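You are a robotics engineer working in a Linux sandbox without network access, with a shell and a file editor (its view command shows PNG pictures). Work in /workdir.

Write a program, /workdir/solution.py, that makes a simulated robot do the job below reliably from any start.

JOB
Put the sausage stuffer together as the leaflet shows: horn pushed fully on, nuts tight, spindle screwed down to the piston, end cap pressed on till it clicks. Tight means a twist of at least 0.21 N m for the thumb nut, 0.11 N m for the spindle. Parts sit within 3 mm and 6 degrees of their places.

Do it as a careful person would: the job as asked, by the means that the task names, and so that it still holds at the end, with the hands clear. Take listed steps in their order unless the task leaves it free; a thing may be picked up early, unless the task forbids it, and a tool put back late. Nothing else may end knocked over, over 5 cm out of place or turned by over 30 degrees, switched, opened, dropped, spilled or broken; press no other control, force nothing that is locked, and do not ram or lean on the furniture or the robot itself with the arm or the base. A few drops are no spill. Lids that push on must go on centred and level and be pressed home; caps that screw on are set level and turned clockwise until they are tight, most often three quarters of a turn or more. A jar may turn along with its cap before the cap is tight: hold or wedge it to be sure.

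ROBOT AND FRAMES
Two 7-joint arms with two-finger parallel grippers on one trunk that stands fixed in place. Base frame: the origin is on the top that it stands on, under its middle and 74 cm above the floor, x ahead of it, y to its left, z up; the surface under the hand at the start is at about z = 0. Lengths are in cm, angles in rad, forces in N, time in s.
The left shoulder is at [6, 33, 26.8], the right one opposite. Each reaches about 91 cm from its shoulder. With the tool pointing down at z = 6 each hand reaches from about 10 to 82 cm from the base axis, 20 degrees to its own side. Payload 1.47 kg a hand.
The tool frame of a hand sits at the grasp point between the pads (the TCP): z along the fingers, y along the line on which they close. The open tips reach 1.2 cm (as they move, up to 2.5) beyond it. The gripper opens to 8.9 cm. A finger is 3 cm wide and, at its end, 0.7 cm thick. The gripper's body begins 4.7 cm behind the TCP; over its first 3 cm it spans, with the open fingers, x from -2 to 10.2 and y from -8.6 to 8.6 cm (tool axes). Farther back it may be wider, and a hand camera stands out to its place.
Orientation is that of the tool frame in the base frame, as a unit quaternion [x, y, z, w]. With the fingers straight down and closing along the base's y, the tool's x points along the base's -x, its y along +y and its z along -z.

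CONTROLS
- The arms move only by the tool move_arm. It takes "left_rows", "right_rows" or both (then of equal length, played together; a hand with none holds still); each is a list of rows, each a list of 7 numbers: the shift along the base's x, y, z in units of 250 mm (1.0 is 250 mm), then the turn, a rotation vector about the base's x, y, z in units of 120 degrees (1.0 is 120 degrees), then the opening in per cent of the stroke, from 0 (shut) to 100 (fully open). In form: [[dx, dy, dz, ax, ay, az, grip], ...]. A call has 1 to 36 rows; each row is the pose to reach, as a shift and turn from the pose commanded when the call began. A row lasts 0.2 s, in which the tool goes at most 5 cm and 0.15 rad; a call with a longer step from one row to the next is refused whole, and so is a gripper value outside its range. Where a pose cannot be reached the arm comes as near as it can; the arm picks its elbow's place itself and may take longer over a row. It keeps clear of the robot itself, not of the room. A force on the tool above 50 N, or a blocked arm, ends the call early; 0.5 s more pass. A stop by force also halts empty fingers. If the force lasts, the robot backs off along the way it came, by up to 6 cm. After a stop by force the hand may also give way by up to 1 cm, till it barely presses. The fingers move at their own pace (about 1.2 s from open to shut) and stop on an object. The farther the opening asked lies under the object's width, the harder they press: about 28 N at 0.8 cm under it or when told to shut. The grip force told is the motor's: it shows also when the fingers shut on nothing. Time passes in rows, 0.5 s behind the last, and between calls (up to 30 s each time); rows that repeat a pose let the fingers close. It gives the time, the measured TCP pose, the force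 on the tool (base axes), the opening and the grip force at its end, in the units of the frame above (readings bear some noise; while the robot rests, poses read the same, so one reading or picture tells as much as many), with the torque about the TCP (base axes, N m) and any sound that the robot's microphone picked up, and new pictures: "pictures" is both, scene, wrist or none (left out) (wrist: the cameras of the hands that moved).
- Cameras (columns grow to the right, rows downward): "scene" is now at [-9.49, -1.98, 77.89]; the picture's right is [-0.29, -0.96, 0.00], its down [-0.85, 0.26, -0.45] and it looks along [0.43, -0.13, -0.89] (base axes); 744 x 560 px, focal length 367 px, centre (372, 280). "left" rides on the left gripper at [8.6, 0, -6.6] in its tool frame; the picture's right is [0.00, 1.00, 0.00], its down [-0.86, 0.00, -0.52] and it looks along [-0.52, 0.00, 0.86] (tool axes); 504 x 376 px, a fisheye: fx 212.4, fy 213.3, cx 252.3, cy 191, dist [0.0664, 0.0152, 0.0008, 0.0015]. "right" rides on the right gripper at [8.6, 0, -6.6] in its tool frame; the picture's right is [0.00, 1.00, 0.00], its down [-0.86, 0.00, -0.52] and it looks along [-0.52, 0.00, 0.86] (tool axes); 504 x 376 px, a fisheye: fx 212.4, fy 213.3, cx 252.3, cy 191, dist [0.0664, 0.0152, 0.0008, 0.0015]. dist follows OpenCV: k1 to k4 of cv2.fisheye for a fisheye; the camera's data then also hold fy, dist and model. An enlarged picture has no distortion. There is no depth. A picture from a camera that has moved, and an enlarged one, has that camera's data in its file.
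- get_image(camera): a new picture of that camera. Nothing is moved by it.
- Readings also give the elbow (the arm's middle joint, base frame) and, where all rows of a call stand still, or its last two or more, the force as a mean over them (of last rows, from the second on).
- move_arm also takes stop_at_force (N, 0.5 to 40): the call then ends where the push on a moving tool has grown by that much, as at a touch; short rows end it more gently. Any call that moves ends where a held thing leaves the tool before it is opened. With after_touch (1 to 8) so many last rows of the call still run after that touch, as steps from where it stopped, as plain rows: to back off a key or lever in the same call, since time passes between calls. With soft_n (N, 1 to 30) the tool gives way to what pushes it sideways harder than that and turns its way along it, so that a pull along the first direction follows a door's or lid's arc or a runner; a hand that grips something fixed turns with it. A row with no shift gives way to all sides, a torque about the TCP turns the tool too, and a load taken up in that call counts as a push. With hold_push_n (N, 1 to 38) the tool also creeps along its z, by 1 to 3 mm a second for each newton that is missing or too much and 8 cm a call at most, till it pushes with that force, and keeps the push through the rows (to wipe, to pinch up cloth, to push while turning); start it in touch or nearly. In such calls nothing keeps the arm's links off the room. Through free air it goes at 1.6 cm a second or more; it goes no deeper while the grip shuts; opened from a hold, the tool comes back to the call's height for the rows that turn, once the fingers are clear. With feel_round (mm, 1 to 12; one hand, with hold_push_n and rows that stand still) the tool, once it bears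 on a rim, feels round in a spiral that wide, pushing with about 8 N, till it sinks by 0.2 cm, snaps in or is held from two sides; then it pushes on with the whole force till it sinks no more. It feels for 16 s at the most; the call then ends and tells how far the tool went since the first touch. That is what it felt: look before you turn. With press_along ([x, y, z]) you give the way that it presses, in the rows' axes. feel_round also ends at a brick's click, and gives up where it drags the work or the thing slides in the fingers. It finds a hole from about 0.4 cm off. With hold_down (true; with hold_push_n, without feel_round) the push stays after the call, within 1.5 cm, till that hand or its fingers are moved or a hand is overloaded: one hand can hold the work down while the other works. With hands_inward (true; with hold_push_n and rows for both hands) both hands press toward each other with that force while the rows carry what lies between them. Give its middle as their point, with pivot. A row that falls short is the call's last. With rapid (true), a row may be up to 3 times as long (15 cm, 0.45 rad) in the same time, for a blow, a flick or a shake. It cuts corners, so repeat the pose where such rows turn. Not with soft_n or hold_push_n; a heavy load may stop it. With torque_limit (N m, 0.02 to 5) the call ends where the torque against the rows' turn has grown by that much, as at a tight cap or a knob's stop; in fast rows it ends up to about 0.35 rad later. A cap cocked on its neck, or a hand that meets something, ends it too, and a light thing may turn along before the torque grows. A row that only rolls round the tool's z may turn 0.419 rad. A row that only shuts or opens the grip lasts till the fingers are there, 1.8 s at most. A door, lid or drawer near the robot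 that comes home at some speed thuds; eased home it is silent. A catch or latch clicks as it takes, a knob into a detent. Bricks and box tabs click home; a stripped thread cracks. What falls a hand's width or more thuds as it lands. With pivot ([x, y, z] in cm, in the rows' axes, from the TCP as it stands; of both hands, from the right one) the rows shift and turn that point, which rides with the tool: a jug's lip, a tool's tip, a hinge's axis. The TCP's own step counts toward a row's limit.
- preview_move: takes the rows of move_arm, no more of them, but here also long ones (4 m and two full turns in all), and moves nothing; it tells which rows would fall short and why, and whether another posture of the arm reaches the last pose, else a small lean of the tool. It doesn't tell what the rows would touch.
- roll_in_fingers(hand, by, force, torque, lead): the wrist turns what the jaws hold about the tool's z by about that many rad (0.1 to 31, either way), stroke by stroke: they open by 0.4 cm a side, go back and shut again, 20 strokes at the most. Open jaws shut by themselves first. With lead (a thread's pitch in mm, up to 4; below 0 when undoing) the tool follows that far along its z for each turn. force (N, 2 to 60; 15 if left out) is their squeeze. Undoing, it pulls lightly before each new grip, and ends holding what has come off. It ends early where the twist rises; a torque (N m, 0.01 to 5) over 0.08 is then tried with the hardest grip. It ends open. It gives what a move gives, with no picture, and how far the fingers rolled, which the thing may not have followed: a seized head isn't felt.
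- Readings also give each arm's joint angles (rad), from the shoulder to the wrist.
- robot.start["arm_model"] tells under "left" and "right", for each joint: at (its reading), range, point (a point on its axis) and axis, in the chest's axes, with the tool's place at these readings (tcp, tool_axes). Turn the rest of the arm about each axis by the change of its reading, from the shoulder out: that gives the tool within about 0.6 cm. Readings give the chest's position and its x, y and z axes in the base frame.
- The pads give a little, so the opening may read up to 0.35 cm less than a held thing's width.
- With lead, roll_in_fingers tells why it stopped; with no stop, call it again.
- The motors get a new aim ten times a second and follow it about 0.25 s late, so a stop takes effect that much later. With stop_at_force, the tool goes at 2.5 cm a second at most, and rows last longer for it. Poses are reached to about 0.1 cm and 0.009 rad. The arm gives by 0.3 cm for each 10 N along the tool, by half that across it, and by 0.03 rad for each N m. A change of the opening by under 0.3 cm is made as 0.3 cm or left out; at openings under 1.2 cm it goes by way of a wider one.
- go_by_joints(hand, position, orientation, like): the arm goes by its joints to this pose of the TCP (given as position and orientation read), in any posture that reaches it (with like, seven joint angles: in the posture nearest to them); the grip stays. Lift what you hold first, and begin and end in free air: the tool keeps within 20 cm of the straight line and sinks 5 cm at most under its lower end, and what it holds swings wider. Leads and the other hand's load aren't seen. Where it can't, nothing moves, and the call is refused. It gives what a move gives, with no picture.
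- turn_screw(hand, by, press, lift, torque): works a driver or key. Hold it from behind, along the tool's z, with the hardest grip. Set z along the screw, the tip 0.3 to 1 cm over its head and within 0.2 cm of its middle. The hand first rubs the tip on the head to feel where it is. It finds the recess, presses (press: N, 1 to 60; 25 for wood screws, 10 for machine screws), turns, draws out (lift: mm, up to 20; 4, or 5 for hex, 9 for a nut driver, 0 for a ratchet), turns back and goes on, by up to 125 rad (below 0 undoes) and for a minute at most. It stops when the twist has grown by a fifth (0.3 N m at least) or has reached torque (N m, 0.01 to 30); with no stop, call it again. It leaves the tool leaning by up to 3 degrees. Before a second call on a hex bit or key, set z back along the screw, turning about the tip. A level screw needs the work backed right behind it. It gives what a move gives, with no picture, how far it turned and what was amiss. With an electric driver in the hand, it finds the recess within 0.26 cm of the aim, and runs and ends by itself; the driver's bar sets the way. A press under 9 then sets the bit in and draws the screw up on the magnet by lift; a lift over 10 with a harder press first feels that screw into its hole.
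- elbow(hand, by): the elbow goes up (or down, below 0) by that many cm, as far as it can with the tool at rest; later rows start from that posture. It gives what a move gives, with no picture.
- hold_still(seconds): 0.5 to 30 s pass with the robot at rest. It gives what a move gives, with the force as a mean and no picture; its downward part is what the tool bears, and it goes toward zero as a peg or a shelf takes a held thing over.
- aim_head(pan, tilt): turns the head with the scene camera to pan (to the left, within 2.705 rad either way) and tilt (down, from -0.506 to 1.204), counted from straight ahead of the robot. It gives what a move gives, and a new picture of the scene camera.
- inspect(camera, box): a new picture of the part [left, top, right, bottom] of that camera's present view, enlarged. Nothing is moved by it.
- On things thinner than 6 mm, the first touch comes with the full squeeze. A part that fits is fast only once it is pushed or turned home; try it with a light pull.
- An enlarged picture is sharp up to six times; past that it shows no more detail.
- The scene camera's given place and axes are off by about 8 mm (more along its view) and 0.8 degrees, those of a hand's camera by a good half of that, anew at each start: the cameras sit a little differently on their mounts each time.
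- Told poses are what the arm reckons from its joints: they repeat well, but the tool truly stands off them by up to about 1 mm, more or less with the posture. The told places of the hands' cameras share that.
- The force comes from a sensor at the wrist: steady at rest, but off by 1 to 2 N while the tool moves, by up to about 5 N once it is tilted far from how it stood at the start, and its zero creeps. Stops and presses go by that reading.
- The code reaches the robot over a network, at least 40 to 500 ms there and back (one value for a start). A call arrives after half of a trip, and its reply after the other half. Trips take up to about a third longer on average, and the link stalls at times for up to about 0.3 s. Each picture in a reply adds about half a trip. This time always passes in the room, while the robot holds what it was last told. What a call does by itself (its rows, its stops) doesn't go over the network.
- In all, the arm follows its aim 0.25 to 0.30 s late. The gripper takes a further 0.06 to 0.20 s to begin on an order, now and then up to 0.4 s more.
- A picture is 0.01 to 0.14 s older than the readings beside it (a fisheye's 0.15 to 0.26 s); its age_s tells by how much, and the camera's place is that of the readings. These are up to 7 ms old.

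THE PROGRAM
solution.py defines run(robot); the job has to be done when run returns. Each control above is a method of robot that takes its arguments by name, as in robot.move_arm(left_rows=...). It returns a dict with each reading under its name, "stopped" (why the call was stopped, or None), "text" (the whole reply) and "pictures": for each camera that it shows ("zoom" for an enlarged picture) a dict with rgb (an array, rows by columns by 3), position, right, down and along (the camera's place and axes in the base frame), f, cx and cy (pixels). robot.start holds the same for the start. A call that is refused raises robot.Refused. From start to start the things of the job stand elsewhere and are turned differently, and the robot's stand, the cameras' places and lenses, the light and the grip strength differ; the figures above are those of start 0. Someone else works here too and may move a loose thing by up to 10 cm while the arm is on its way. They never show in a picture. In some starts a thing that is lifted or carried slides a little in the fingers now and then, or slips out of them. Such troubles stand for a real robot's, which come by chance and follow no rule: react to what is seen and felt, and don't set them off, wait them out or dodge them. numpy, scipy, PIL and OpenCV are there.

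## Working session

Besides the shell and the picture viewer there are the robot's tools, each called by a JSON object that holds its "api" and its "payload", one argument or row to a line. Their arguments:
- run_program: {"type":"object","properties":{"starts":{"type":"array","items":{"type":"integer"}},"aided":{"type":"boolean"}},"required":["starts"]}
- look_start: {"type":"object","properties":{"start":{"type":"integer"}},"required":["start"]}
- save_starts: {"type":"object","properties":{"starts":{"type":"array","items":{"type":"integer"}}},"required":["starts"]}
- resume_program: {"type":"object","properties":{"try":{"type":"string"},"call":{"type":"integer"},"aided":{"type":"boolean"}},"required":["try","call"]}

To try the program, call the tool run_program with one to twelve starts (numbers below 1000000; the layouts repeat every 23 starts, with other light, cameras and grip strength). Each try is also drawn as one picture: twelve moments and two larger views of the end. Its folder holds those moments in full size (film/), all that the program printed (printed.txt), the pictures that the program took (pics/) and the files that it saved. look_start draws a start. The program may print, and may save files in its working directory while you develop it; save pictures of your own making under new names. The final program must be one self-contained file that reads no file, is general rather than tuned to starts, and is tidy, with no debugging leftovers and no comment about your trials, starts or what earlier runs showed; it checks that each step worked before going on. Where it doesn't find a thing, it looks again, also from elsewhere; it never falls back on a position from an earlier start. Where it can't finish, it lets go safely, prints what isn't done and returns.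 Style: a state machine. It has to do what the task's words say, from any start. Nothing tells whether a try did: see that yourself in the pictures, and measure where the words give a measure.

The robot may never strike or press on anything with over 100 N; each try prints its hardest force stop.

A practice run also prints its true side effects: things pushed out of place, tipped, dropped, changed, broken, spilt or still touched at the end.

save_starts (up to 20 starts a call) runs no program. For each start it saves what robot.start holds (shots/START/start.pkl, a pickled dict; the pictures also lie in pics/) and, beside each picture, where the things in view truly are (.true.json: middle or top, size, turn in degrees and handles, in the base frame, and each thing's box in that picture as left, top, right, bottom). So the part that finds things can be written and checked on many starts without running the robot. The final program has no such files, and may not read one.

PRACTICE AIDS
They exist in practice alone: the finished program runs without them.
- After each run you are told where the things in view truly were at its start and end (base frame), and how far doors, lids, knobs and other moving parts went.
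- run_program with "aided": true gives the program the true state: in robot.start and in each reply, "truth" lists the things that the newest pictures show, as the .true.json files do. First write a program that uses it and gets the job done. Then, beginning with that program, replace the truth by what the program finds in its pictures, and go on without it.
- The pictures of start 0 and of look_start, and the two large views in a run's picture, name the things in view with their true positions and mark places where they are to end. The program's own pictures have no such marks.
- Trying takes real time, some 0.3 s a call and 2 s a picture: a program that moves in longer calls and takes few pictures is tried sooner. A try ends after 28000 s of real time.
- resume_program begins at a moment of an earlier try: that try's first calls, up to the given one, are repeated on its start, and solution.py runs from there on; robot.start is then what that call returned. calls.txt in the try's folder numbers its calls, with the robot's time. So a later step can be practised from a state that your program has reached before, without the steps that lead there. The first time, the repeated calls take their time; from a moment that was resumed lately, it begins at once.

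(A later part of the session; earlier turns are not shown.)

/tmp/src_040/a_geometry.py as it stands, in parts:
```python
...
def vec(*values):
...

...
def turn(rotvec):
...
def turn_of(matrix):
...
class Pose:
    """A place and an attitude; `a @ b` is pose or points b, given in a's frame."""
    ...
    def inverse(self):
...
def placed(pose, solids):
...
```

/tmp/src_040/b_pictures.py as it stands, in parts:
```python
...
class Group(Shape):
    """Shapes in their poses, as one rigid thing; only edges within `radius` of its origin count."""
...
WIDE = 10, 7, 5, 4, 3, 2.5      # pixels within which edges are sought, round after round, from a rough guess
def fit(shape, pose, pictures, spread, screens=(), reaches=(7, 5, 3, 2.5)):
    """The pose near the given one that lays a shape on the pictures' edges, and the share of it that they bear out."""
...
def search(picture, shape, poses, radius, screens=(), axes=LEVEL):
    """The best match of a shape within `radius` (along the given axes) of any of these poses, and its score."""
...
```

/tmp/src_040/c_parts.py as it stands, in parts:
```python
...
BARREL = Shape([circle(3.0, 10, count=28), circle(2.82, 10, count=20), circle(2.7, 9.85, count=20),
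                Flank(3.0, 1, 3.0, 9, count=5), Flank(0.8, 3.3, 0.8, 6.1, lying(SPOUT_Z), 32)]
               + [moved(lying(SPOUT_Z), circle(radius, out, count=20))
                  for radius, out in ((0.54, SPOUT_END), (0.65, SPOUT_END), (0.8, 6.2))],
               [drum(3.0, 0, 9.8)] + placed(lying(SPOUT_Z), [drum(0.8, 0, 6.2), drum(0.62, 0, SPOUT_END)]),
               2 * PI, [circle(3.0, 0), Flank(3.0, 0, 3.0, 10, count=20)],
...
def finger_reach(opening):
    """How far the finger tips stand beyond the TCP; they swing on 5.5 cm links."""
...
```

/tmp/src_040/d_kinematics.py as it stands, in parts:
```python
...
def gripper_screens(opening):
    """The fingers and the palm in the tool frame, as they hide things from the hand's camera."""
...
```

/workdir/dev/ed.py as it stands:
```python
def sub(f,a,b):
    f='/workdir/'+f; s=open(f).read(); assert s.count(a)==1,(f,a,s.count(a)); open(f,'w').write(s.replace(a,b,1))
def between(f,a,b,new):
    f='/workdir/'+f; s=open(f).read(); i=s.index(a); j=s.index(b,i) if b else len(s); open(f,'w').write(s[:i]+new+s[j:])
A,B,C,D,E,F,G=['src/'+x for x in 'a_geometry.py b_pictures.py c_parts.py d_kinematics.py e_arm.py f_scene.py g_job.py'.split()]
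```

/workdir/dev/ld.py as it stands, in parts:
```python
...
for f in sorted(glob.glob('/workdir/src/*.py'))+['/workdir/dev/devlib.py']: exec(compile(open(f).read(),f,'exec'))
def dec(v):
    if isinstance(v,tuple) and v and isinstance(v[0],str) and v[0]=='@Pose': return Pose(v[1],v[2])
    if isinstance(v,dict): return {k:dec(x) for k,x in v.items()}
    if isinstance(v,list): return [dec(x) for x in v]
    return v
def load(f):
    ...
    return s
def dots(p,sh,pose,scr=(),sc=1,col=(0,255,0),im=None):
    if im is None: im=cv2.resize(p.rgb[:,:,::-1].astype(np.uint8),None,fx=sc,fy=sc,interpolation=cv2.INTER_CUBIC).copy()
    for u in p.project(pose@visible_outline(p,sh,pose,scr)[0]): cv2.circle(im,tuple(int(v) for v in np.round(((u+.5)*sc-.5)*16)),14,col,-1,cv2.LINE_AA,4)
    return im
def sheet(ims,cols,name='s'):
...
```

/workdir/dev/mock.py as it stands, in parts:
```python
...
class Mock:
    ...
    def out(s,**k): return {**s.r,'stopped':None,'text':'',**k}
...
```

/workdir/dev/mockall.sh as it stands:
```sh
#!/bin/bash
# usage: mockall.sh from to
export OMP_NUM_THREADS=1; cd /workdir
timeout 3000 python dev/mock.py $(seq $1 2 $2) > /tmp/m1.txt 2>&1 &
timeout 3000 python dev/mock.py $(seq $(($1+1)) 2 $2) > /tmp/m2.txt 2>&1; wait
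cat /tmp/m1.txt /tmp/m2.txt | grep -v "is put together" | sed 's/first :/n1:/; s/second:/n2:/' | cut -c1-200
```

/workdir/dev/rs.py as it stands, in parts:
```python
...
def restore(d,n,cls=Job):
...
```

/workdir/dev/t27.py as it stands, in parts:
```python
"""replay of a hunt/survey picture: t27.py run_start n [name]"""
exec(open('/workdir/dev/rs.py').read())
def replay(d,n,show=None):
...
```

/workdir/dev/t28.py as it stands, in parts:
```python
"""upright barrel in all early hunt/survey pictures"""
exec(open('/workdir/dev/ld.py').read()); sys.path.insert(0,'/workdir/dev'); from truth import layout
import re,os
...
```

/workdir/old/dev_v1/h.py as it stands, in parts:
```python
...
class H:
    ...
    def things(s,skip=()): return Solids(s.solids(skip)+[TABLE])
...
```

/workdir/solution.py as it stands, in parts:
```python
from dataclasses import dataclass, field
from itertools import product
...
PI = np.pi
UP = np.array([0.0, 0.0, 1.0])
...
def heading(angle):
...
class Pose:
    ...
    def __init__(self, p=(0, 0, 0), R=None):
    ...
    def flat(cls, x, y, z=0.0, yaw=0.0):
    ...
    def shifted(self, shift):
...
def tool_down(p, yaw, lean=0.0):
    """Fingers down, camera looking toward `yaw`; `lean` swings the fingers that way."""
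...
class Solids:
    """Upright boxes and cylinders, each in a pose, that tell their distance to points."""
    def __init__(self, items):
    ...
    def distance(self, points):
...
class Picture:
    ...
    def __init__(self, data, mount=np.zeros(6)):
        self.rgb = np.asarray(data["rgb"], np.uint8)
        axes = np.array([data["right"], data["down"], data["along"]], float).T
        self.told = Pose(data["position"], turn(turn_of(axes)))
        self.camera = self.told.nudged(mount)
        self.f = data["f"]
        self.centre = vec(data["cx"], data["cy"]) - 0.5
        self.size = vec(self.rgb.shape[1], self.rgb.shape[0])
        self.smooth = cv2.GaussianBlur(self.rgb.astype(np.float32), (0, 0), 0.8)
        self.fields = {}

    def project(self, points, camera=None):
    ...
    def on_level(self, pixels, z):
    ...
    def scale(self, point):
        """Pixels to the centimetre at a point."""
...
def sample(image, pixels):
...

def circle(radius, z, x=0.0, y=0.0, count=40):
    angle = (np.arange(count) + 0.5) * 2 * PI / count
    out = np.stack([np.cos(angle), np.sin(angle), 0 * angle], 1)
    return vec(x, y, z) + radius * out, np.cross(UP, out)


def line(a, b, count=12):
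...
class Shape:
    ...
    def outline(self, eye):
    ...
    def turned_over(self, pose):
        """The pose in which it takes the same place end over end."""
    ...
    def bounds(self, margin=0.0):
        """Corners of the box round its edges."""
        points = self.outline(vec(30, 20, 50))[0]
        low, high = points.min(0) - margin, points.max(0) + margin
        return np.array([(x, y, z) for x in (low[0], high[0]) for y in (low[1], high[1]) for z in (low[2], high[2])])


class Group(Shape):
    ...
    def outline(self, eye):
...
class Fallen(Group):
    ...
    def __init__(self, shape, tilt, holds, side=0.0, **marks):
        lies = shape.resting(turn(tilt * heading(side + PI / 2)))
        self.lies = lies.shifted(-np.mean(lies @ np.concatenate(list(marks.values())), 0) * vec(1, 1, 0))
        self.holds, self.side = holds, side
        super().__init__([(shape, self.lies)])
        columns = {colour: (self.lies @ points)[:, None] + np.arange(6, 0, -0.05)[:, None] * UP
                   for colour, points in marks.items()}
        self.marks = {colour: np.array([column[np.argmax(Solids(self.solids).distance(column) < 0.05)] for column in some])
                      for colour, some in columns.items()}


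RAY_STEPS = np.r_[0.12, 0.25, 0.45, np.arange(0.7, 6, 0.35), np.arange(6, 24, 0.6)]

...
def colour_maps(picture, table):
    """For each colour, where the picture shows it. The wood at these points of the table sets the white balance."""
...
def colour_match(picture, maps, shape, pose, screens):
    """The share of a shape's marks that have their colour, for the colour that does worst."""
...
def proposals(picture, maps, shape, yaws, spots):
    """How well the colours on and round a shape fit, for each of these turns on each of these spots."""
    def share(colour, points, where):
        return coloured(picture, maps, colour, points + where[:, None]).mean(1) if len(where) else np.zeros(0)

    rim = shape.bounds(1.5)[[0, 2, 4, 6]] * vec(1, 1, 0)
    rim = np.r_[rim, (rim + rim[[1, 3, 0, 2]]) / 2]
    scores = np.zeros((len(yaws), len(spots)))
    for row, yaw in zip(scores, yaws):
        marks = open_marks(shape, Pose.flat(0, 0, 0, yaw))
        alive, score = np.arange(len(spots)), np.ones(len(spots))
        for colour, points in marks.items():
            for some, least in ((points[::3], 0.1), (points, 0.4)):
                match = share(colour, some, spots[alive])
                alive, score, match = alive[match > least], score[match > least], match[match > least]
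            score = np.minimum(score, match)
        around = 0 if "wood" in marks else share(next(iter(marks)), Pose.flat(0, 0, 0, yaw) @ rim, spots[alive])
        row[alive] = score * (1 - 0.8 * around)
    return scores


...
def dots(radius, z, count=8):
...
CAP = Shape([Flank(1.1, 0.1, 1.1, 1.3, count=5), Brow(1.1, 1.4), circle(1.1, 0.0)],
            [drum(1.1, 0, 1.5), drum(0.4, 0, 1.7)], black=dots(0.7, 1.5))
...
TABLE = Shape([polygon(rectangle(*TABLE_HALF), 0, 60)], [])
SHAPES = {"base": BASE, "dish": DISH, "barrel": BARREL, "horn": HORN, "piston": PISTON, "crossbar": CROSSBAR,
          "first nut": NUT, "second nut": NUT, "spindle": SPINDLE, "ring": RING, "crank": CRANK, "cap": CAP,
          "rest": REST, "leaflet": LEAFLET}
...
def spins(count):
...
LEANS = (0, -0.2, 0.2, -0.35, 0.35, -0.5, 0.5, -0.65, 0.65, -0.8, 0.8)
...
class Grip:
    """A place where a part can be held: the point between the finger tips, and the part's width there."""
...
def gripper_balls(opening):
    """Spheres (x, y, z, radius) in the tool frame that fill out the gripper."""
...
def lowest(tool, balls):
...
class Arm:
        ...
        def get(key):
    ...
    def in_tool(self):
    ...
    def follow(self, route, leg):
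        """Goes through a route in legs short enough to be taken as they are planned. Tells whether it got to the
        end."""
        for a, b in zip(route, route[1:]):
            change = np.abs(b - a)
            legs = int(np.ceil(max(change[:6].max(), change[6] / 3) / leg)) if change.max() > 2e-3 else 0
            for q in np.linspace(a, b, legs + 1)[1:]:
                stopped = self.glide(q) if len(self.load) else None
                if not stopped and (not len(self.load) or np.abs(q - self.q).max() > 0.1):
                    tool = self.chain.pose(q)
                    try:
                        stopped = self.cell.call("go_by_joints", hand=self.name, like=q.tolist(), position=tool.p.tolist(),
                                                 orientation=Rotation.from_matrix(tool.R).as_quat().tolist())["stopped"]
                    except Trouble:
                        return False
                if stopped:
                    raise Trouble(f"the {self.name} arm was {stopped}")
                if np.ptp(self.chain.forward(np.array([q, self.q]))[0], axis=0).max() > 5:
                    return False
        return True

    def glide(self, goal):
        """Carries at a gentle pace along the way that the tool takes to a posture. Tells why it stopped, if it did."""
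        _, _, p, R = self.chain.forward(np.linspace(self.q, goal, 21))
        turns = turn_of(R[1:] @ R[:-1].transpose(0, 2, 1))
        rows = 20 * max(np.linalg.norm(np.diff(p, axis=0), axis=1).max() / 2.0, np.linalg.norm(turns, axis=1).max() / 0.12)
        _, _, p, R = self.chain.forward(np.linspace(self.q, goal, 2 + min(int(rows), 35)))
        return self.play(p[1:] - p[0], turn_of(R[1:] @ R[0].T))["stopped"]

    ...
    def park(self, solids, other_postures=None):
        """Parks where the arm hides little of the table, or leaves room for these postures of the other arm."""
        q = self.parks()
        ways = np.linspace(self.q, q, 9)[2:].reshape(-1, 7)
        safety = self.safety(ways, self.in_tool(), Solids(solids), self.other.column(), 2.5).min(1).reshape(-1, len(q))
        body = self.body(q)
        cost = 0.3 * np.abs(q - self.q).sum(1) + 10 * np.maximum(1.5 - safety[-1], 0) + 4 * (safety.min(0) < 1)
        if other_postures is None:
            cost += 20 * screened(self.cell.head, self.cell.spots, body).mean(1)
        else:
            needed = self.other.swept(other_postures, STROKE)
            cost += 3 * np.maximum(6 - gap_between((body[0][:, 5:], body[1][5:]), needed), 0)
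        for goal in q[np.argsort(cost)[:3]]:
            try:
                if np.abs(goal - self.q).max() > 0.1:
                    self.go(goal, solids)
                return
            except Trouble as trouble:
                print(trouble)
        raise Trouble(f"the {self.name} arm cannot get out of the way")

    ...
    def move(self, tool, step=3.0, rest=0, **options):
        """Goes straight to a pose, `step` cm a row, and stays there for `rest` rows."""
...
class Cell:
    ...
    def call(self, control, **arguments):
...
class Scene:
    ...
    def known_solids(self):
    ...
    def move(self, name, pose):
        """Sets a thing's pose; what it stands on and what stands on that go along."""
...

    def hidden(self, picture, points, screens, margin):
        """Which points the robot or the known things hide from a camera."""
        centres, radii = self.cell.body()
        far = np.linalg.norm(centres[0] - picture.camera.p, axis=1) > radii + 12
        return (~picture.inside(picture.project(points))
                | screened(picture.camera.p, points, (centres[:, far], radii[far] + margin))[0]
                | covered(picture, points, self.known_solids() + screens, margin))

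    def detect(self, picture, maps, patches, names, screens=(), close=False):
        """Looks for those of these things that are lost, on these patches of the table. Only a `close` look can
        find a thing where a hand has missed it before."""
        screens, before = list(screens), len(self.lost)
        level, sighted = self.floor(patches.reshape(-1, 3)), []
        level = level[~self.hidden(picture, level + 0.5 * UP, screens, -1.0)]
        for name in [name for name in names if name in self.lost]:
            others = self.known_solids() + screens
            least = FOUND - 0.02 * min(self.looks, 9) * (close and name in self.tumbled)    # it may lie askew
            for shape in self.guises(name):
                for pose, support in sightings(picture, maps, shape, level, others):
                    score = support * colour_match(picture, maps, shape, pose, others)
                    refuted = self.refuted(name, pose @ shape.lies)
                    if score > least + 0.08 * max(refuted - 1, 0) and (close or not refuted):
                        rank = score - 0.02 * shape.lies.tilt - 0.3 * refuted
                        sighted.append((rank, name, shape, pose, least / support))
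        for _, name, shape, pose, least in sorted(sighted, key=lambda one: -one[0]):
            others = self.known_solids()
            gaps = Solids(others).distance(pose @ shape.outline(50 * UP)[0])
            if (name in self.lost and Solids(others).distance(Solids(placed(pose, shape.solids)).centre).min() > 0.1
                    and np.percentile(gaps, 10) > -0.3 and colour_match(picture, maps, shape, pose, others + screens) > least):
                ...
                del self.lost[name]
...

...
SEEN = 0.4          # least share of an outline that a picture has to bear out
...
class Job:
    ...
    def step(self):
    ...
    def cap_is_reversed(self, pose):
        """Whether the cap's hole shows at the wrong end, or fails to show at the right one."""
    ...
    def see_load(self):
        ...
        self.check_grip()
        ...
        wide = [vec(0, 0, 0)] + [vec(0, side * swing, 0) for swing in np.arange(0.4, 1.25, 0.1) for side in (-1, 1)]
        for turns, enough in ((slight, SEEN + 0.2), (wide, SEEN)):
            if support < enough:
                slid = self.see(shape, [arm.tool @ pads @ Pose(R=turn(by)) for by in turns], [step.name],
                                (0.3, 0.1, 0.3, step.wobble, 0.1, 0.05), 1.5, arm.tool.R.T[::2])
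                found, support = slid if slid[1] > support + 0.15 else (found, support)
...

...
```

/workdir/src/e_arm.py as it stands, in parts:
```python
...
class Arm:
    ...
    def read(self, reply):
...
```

```bash
cd /workdir && grep -v "move_arm.*->  \[" runs/042_start153/log.txt | cut -c1-150 | head -50
```

```text
#138 t=0 real=0 barrel align right
   #141 see_load sup 0.18 d [ 0.03  0.03 -0.1 ] [ 0.   0.  -1.2] at [ 35.48 -13.5   16.3 ] -89.3
   #142 see_load sup 0.25 d [ 0.58 -0.03 -0.48] [-0.  -5.6 -0.4] at [ 35.04 -13.17  16.7 ] -32.5
   #143 see_load sup 0.28 d [ 1.56 -0.   -0.24] [  0.2 -45.2  -0.5] at [ 34.36 -12.45  16.47] -43.8
   TROUBLE it doesn't show in the fingers
#143 t=211 real=14 barrel recover right
#144 t=218 real=20 barrel seek right
#144 t=218 real=20 barrel carry right
#145 t=219 real=21 barrel align right
   #148 see_load sup 0.20 d [-0.01 -0.01  0.11] [ 0.  -0.1 -0.3] at [ 35.58 -13.72  15.98] 27.2
   #149 see_load sup 0.24 d [ 0.03  0.02 -0.32] [-0.   4.2  0.5] at [ 35.58 -13.67  16.41] -36.5
   #150 see_load sup 0.29 d [ 1.5  -0.04 -0.09] [ -1.  -46.3   2.6] at [ 34.48 -12.68  16.19] -42.7
   TROUBLE it doesn't show in the fingers
#150 t=221 real=35 barrel recover right
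#151 t=228 real=41 barrel seek right
#151 t=228 real=41 barrel carry right
#152 t=229 real=42 barrel align right
   #155 see_load sup 0.20 d [0.04 0.02 0.11] [ 0.   0.5 -0.3] at [ 35.59 -13.74  15.95] -50.5
   #156 see_load sup 0.24 d [-0.38 -0.05 -0.16] [ 0.2 12.7  0.9] at [ 35.84 -14.08  16.22] -43.5
   #157 see_load sup 0.23 d [ 0.49 -0.02 -0.43] [ 0.  -0.4 -0.1] at [ 35.24 -13.45  16.49] -15.3
   TROUBLE it doesn't show in the fingers
#157 t=232 real=56 barrel recover right
#158 t=239 real=61 barrel seek right
#158 t=239 real=61 barrel carry right
#158 t=239 real=61 barrel set_down right
   #167 see_load sup 0.13 d [-0.01 -0.08  0.  ] [ 0.  -0.7  0.8] at [24.98 -2.1  21.39] -36.8
   #168 see_load sup 0.27 d [ 0.9  -0.01 -0.82] [ 0.3 -3.6 13.7] at [24.23 -1.58 22.2 ] -38.7
   #169 see_load sup 0.25 d [ 1.41  0.07 -0.77] [  1.1 -25.   -3.8] at [23.82 -1.25 22.15] -35.5
#173 t=268 real=102 barrel approach right
   #177 see_near sup 0.22 d [-1.34  0.18  0.  ] [ 0.   0.  11.1] at [22.41 -3.07  6.17] 11.1
   TROUBLE it isn't where it was
#177 t=272 real=106 barrel recover right
#179 t=275 real=107 barrel seek right
#179 t=275 real=107 barrel hunt right
   #183 hunt found {'barrel': (26.1, -4.4, 3.0, -50, 90)} lost []
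#183 t=279 real=155 barrel seek right
#183 t=279 real=155 barrel approach right
   #189 see_near sup 0.80 d [ 0.4  -0.13  0.01] [-0.3  0.1  0.8] at [20.36 -2.87  2.39] 0.8
#189 t=317 real=178 barrel take left
   #191 see_near sup 0.82 d [ 0.01  0.03 -0.03] [-0.2 -0.1  0. ] at [20.37 -2.85  2.36] 0.0
#194 t=331 real=190 barrel carry left
#194 t=331 real=190 barrel set_down left
   #195 move_arm left  ->  row 3 (left hand): the held thing left the tool [16.15 -1.95 20.43] F [-0.5, -0.5, 0.2] M [0.07, -0.06, 0.01] open 3.89 1.6
   TROUBLE the left arm was stopped in row 3 (left hand): the held thing left the tool; the commanded pose is now the measured one
#195 t=335 real=199 barrel recover left
#197 t=338 real=201 barrel seek left
#197 t=338 real=201 barrel hunt left
   #202 hunt found {'barrel': (17.1, -13.0, 3.0, 120, 90)} lost []
#202 t=344 real=248 barrel seek left
#202 t=344 real=248 barrel approach left
```

```bash
cd /workdir && export OMP_NUM_THREADS=1; cat > /tmp/v.py <<'EOF'
exec(open('/workdir/dev/rs.py').read()); L={}; exec(open('/workdir/dev/ld.py').read().split('\n',2)[2].replace('def dec(v)','def dec1(v)').replace('dec(x)','dec1(x)').replace('s=dec(','s=dec1(').replace('def dots','def dots_'),globals())
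j=restore('042_start153',138); s=load('/workdir/runs/042_start153/p0143.pkl'); p=s['pic']; pads=Pose((0,0,finger_reach(6)-.4)); T=s['tool']
shape=Group([(BARREL,pads.inverse()@j.held)]); scr=placed(T,gripper_screens(6)); out=[]
for sw in np.arange(-1.2,-.3,.1):
    for ro in (0,):
        P=search(p,shape,[T@pads@Pose(R=turn(vec(ro,sw,0)))],3.0,scr,T.R.T[::2])[0]; Q,sup=fit(shape,P,[p],(.3,.1,.3,.03,.1,.05),scr,WIDE); d=(T@pads).inverse()@Q
        print(round(sw,1),round(sup,2),d.p.round(2),np.degrees(turn_of(d.R)).round(1)); out.append((sup,Q))
Q=max(out,key=lambda x:x[0])[1]
sheet([dots_(p,shape,s['pose'],scr),dots_(p,shape,Q,scr)],2)
EOF
python /tmp/v.py
```

```text
-1.2 0.3 [ 2.02  0.01 -1.04] [ -0.3 -68.5  -0.1]
-1.1 0.36 [ 1.93 -0.05 -1.23] [  0.5 -62.1  -3. ]
-1.0 0.69 [ 2.03 -0.02 -0.96] [  4.8 -49.4  -8.6]
-0.9 0.77 [ 2.03 -0.02 -0.94] [  3.  -47.8  -4.3]
-0.8 0.63 [ 2.04 -0.02 -0.9 ] [  0.8 -45.3   0.4]
-0.7 0.56 [ 2.08  0.   -0.86] [ -0.7 -38.9  -2.9]
-0.6 0.49 [ 2.1  -0.01 -0.85] [ -1.7 -37.2   1.3]
-0.5 0.46 [ 2.13  0.   -0.84] [ -4.3 -34.5   5.5]
-0.4 0.35 [ 2.23 -0.02 -0.83] [ -0.4 -23.3  -1.6]
```

View /workdir/pics/s.png

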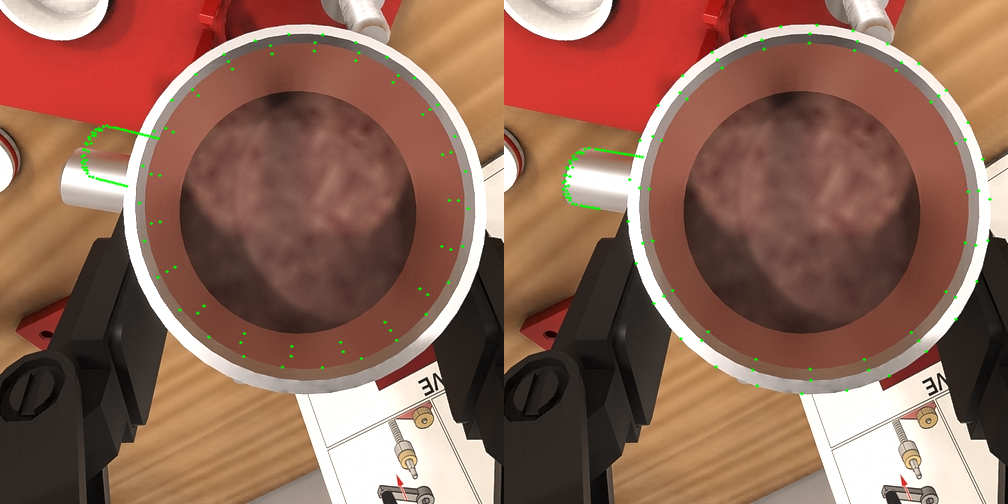

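```bash
cd /workdir && export OMP_NUM_THREADS=1; cat > /tmp/e6.py <<'EOF'
exec(open('/workdir/dev/ed.py').read())
sub(G,'for turns, enough in ((slight, SEEN + 0.2), (wide, SEEN)):','for turns, slide, enough in ((slight, 1.5, SEEN + 0.2), (wide, 2.6, SEEN)):')
sub(G,'(0.3, 0.1, 0.3, step.wobble, 0.1, 0.05), 1.5, arm.tool.R.T[::2])','(0.3, 0.1, 0.3, step.wobble, 0.1, 0.05), slide, arm.tool.R.T[::2])')
EOF
python /tmp/e6.py; python dev/build.py final; awk 'length>120{print FILENAME":"FNR": "$0}' src/*.py; python -m pyflakes solution.py 2>&1 | head -5
```

```text
2246 lines
src/b_pictures.py:74:     return vec(lens["cx"], lens["cy"]) + vec(lens["f"], lens.get("fy", lens["f"])) * local[:, :2] * (radius / out)[:, None]
src/b_pictures.py:188:         self.marks = {colour: np.array([column[np.argmax(Solids(self.solids).distance(column) < 0.05)] for column in some])
src/c_parts.py:53:              2 * PI, light=[(x, y, 1.15) for x in (-0.65, 0.65) for y in (2, 3.6)] + [(0, y, 0.8) for y in (-0.5, -2, -3.6)])
src/c_parts.py:96:                 wood=np.r_[line((-23, -11.3, 0), (23, -11.3, 0), 6)[0], list(product((-22.5, 22.5), (-9.5, -8, -6), [0]))])
src/c_parts.py:250:          + tuple(Grip((0, 0.55, -0.9), 2.56, (side * PI / 2,), corner=0, leans=side * vec(0, -0.2, -0.35, -0.5), penalty=8)
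src/c_parts.py:262:     Step("spindle", ("crossbar",), (0, 0, -0.8), entry=2.0, standoff=5.0, grip=Grip((0, 0, 6.7), 2.8, (0, PI / 6), corner=0),
src/c_parts.py:272: BRACES = [tool_down(2.6 * heading(side) + 10.1 * UP, side + skew + PI * (lean > 0), lean) @ Pose((0, 0, -finger_reach(0)))
src/c_parts.py:273:           for side in np.radians(np.arange(15, 166, 25)) for skew in (0, -0.6, 0.6) for lean in (0.25, 0.5, 0.75, -0.3, -0.6)]
src/e_arm.py:160:                         stopped = self.cell.call("go_by_joints", hand=self.name, like=q.tolist(), position=tool.p.tolist(),
src/e_arm.py:174:         rows = 20 * max(np.linalg.norm(np.diff(p, axis=0), axis=1).max() / 2.0, np.linalg.norm(turns, axis=1).max() / 0.12)
src/f_scene.py:158:                     and np.percentile(gaps, 10) > -0.3 and colour_match(picture, maps, shape, pose, others + screens) > least):
src/f_scene.py:172:         low, high = np.maximum(pixels.min(0) - 10, 0).astype(int), np.minimum(pixels.max(0) + 10, picture.size).astype(int)
src/f_scene.py:181:             cv2.warpAffine(part.rgb, np.c_[scale * np.eye(2), centre - 0.5 - scale * part.centre], rgb.shape[1::-1], rgb,
src/f_scene.py:203:             table = search(picture, TABLE, [self.cell.table @ Pose.flat(0, 0, 0, k / 100) for k in range(-4, 5)], 6.0)[0]
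src/f_scene.py:245:             self.detect(picture, colour_maps(picture, patches[:, ::7].reshape(-1, 3)), patches, SHAPES, screens, close=True)
src/g_job.py:74:             found, support = fit(shape, search(picture, shape, [pose], radius, screens, axes)[0], [picture], spread, screens)
src/g_job.py:84:             nudges = [vec(0, 0, z, *tilt, 0) for z in (0, 0.7, 1.4) for tilt in 0.3 * np.r_[[(0, 0)], np.eye(2), -np.eye(2)]]
src/g_job.py:99:         middle, rim = (np.median(sample(picture.smooth, picture.project(end @ dots(radius, 0, 16)))) for radius in (0.15, 0.75))
src/g_job.py:116:         scene.move(step.name, CAP.turned_over(pose) if tumbled and step.shape is CAP and self.cap_is_reversed(pose) else pose)
src/g_job.py:152:         return Group([(SHAPES[name], mouth.inverse() @ self.scene.poses[name]) for name in step.partners], radius), mouth
src/g_job.py:330:         points, balls, backs = pose @ step.shape.outline(vec(30, 20, 50))[0][::3], gripper_balls(0), np.arange(0, 14, 0.5)
src/g_job.py:336:             gaps = Solids(things + self.cell.room.items).distance(points + 0.3 * UP + np.arange(SHOVE + 1)[:, None, None] * way)
src/g_job.py:729:                 self.arm.move(self.arm.tool.shifted(-lowest(self.arm.tool, self.arm.in_tool()) * UP), 1.0, stop_at_force=3)
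src/g_job.py:737:         print("Not done: " + ", ".join(step.name for step in self.todo) if self.todo else "The stuffer is put together.")
python3.13: No module named pyflakes
```

```bash
cd /workdir && export OMP_NUM_THREADS=1; cat > /tmp/e7.py <<'EOF'
exec(open('/workdir/dev/ed.py').read())
sub(B,'''    return vec(lens["cx"], lens["cy"]) + vec(lens["f"], lens.get("fy", lens["f"])) * local[:, :2] * (radius / out)[:, None]
''','''    focal = vec(lens["f"], lens.get("fy", lens["f"]))
    return vec(lens["cx"], lens["cy"]) + focal * local[:, :2] * (radius / out)[:, None]
''')
between(B,'''        columns = {colour: (self.lies''','''RAY_STEPS''','''        for colour, points in marks.items():
            columns = (self.lies @ points)[:, None] + np.arange(6, 0, -0.05)[:, None] * UP
            tops = np.argmax(Solids(self.solids).distance(columns) < 0.05, 1)
            self.marks[colour] = columns[np.arange(len(columns)), tops]


''')
sub(B,'''        super().__init__([(shape, self.lies)])
''','''        super().__init__([(shape, self.lies)])
        self.marks = {}
''')
sub(C,'''             2 * PI, light=[(x, y, 1.15) for x in (-0.65, 0.65) for y in (2, 3.6)] + [(0, y, 0.8) for y in (-0.5, -2, -3.6)])''',
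'''             2 * PI, light=[*product((-0.65, 0.65), (2, 3.6), [1.15]), *product([0], (-0.5, -2, -3.6), [0.8])])''')
sub(C,'''                wood=np.r_[line((-23, -11.3, 0), (23, -11.3, 0), 6)[0], list(product((-22.5, 22.5), (-9.5, -8, -6), [0]))])''',
'''                wood=np.r_[line((-23, -11.3, 0), (23, -11.3, 0), 6)[0],
                           list(product((-22.5, 22.5), (-9.5, -8, -6), [0]))])''')
sub(C,'''leans=side * vec(0, -0.2, -0.35, -0.5), penalty=8)
                 for side in (-1, 1))''','''leans=side * vec(0, -0.2, -0.35, -0.5),
                      penalty=8) for side in (-1, 1))''')
sub(C,'''standoff=5.0, grip=Grip((0, 0, 6.7), 2.8, (0, PI / 6), corner=0),
         alike=spins(6), leans=LEANS, pitch''','''standoff=5.0,
         grip=Grip((0, 0, 6.7), 2.8, (0, PI / 6), corner=0), alike=spins(6), leans=LEANS,
         pitch''')
between(C,'BRACES = [',None,'''BRACES = [tool_down(2.6 * heading(side) + 10.1 * UP, side + skew + PI * (lean > 0), lean)
          @ Pose((0, 0, -finger_reach(0)))
          for side, skew, lean in product(np.radians(range(15, 166, 25)), (0, -0.6, 0.6), (0.25, 0.5, 0.75, -0.3, -0.6))]
'''.replace('for side, skew, lean in product(np.radians(range(15, 166, 25)), (0, -0.6, 0.6), (0.25, 0.5, 0.75, -0.3, -0.6))]',
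 'for side in np.radians(range(15, 166, 25))\n          for skew, lean in product((0, -0.6, 0.6), (0.25, 0.5, 0.75, -0.3, -0.6))]'))
sub(E,'''                    tool = self.chain.pose(q)
                    try:
                        stopped = self.cell.call("go_by_joints", hand=self.name, like=q.tolist(), position=tool.p.tolist(),
                                                 orientation=Rotation.from_matrix(tool.R).as_quat().tolist())["stopped"]
''','''                    try:
                        stopped = self.swing(q)
''')
sub(E,'''    def glide(self, goal):''','''    def swing(self, goal):
        """Goes to a posture by the joints. Tells why it stopped, if it did."""
        tool = self.chain.pose(goal)
        return self.cell.call("go_by_joints", hand=self.name, like=goal.tolist(), position=tool.p.tolist(),
                              orientation=Rotation.from_matrix(tool.R).as_quat().tolist())["stopped"]

    def glide(self, goal):''')
sub(E,'''        turns = turn_of(R[1:] @ R[:-1].transpose(0, 2, 1))
        rows = 20 * max(np.linalg.norm(np.diff(p, axis=0), axis=1).max() / 2.0, np.linalg.norm(turns, axis=1).max() / 0.12)
''','''        shifts, turns = np.diff(p, axis=0), turn_of(R[1:] @ R[:-1].transpose(0, 2, 1))
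        rows = 20 * np.linalg.norm([shifts / 2.0, turns / 0.12], axis=2).max()
''')
sub(F,'''            others = self.known_solids()
            gaps = Solids(others).distance(pose @ shape.outline(50 * UP)[0])
            if (name in self.lost and Solids(others).distance(Solids(placed(pose, shape.solids)).centre).min() > 0.1
                    and np.percentile(gaps, 10) > -0.3 and colour_match(picture, maps, shape, pose, others + screens) > least):
''','''            if (name in self.lost and self.has_room(shape, pose)
                    and colour_match(picture, maps, shape, pose, self.known_solids() + screens) > least):
''')
sub(F,'''    def hidden(self, picture''','''    def has_room(self, shape, pose):
        """Whether a shape in this pose keeps out of the known things."""
        others = Solids(self.known_solids())
        return (others.distance(Solids(placed(pose, shape.solids)).centre).min() > 0.1
                and np.percentile(others.distance(pose @ shape.outline(50 * UP)[0]), 10) > -0.3)

    def hidden(self, picture''')
sub(F,'''        low, high = np.maximum(pixels.min(0) - 10, 0).astype(int), np.minimum(pixels.max(0) + 10, picture.size).astype(int)
''','''        low, high = np.clip([pixels.min(0) - 10, pixels.max(0) + 10], 0, picture.size).astype(int)
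''')
sub(F,'''            cv2.warpAffine(part.rgb, np.c_[scale * np.eye(2), centre - 0.5 - scale * part.centre], rgb.shape[1::-1], rgb,
                           borderMode=cv2.BORDER_TRANSPARENT)
''','''            onto = np.c_[scale * np.eye(2), centre - 0.5 - scale * part.centre]
            cv2.warpAffine(part.rgb, onto, rgb.shape[1::-1], rgb, borderMode=cv2.BORDER_TRANSPARENT)
''')
sub(F,'''            table = search(picture, TABLE, [self.cell.table @ Pose.flat(0, 0, 0, k / 100) for k in range(-4, 5)], 6.0)[0]
''','''            guesses = [self.cell.table @ Pose.flat(0, 0, 0, k / 100) for k in range(-4, 5)]
            table = search(picture, TABLE, guesses, 6.0)[0]
''')
sub(F,'''            self.detect(picture, colour_maps(picture, patches[:, ::7].reshape(-1, 3)), patches, SHAPES, screens, close=True)
''','''            maps = colour_maps(picture, patches[:, ::7].reshape(-1, 3))
            self.detect(picture, maps, patches, SHAPES, screens, close=True)
''')
sub(G,'''            found, support = fit(shape, search(picture, shape, [pose], radius, screens, axes)[0], [picture], spread, screens)
''','''            rough = search(picture, shape, [pose], radius, screens, axes)[0]
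            found, support = fit(shape, rough, [picture], spread, screens)
''')
sub(G,'''            nudges = [vec(0, 0, z, *tilt, 0) for z in (0, 0.7, 1.4) for tilt in 0.3 * np.r_[[(0, 0)], np.eye(2), -np.eye(2)]]
''','''            tilts = (0, 0), (0.3, 0), (0, 0.3), (-0.3, 0), (0, -0.3)
            nudges = [vec(0, 0, z, *tilt, 0) for z in (0, 0.7, 1.4) for tilt in tilts]
''')
sub(G,'''        middle, rim = (np.median(sample(picture.smooth, picture.project(end @ dots(radius, 0, 16)))) for radius in (0.15, 0.75))
''','''        middle, rim = (np.median(sample(picture.smooth, picture.project(end @ dots(radius, 0, 16))))
                       for radius in (0.15, 0.75))
''')
sub(G,'''        scene.move(step.name, CAP.turned_over(pose) if tumbled and step.shape is CAP and self.cap_is_reversed(pose) else pose)
        if scene.poses[step.name].R[:, 2] @ before.R[:, 2] < 0:
''','''        if tumbled and step.shape is CAP and self.cap_is_reversed(pose):
            pose = CAP.turned_over(pose)
        scene.move(step.name, pose)
        if pose.R[:, 2] @ before.R[:, 2] < 0:
''')
sub(G,'''        return Group([(SHAPES[name], mouth.inverse() @ self.scene.poses[name]) for name in step.partners], radius), mouth
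''','''        members = [(SHAPES[name], mouth.inverse() @ self.scene.poses[name]) for name in step.partners]
        return Group(members, radius), mouth
''')
sub(G,'''        points, balls, backs = pose @ step.shape.outline(vec(30, 20, 50))[0][::3], gripper_balls(0), np.arange(0, 14, 0.5)
''','''        points, all_things = pose @ step.shape.outline(OBLIQUE)[0][::3], Solids(things + self.cell.room.items)
        balls, backs = gripper_balls(0), np.arange(0, 14, 0.5)
''')
sub(G,'Solids(things + self.cell.room.items).distance(points + 0.3','all_things.distance(points + 0.3')
sub(B,'self.outline(vec(30, 20, 50))','self.outline(OBLIQUE)')
sub(F,'.outline(vec(30, 20, 50))','.outline(OBLIQUE)')
sub(B,'''def circle(radius, z, x=0.0''','''OBLIQUE = vec(30, 20, 50)       # an eye from which a shape shows its whole extent


def circle(radius, z, x=0.0''')
sub(G,'''                self.arm.move(self.arm.tool.shifted(-lowest(self.arm.tool, self.arm.in_tool()) * UP), 1.0, stop_at_force=3)
''','''                height = lowest(self.arm.tool, self.arm.in_tool())
                self.arm.move(self.arm.tool.shifted(-height * UP), 1.0, stop_at_force=3)
''')
sub(G,'''        print("Not done: " + ", ".join(step.name for step in self.todo) if self.todo else "The stuffer is put together.")
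''','''        left = ", ".join(step.name for step in self.todo)
        print(f"Not done: {left}" if left else "The stuffer is put together.")
''')
sub(G,'''            except Trouble as trouble:
                print(f"{self.step.name if''','''            except (Trouble, ValueError) as trouble:        # the latter where a fit or a plan breaks down
                print(f"{self.step.name if''')
sub(A,'from dataclasses import','''"""Puts the sausage stuffer together in the leaflet's order.

The head's camera finds the things by their colours and outlines. The hands' cameras, calibrated on the stuffer's
base, measure each part where it lies, in the fingers and on its seat. `Job` is the state machine that takes one
part after the other to its seat, and that recovers when a part has been moved, has slid or has fallen.
Lengths are in cm, angles in rad, forces in N.
"""
from dataclasses import''')
EOF
python /tmp/e7.py; python dev/build.py final; awk 'length>120{print FILENAME":"FNR": "$0}' src/*.py; python - <<'EOF'
import ast,re
s=open('/workdir/solution.py').read(); t=ast.parse(s)
names=[n.name for n in ast.walk(t) if isinstance(n,(ast.FunctionDef,ast.ClassDef))]+[x.id for n in t.body if isinstance(n,ast.Assign) for y in n.targets for x in ast.walk(y) if isinstance(x,ast.Name)]
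print('unused',[n for n in names if len(re.findall(r'\b'+n+r'\b',s))<2 and not n.startswith('__')])
EOF
dev/mockall.sh 0 22 | grep -v "hunt\|^==" | grep -v " legs " ; grep -c "is put together" /tmp/m1.txt /tmp/m2.txt
```

```text
2281 lines
unused ['on_level']
/tmp/m1.txt:12
/tmp/m2.txt:11
```

```bash
cd /workdir && export OMP_NUM_THREADS=1; cat > /tmp/e8.py <<'EOF'
exec(open('/workdir/dev/ed.py').read())
between(B,'    def on_level(','    def scale(','')
EOF
python /tmp/e8.py; grep -l on_level dev/devlib.py dev/wrap.py dev/mock.py; timeout 300 python dev/t28.py | sed 's/np.float64//g; s/np.float32//g' | cut -c1-120; python dev/build.py final; cp -r src /tmp/src_043; cp solution.py old/final_043.py
```

```text
63 missed [('start138/h0064.pkl', (0.46), (0.46)), ('start138/m0059.pkl', 0, (0.78)), ('start141/m0058.pkl', 0, (0.76)),
false [((0.39), (0.51), 'tart1003/h0064.pkl'), ((0.42), (0.52), 'tart1003/h0182.pkl'), ((0.46), 0, 'tart1003/h0125.pkl')
median 0.6584576305221108
22.359222173690796
2277 lines
```

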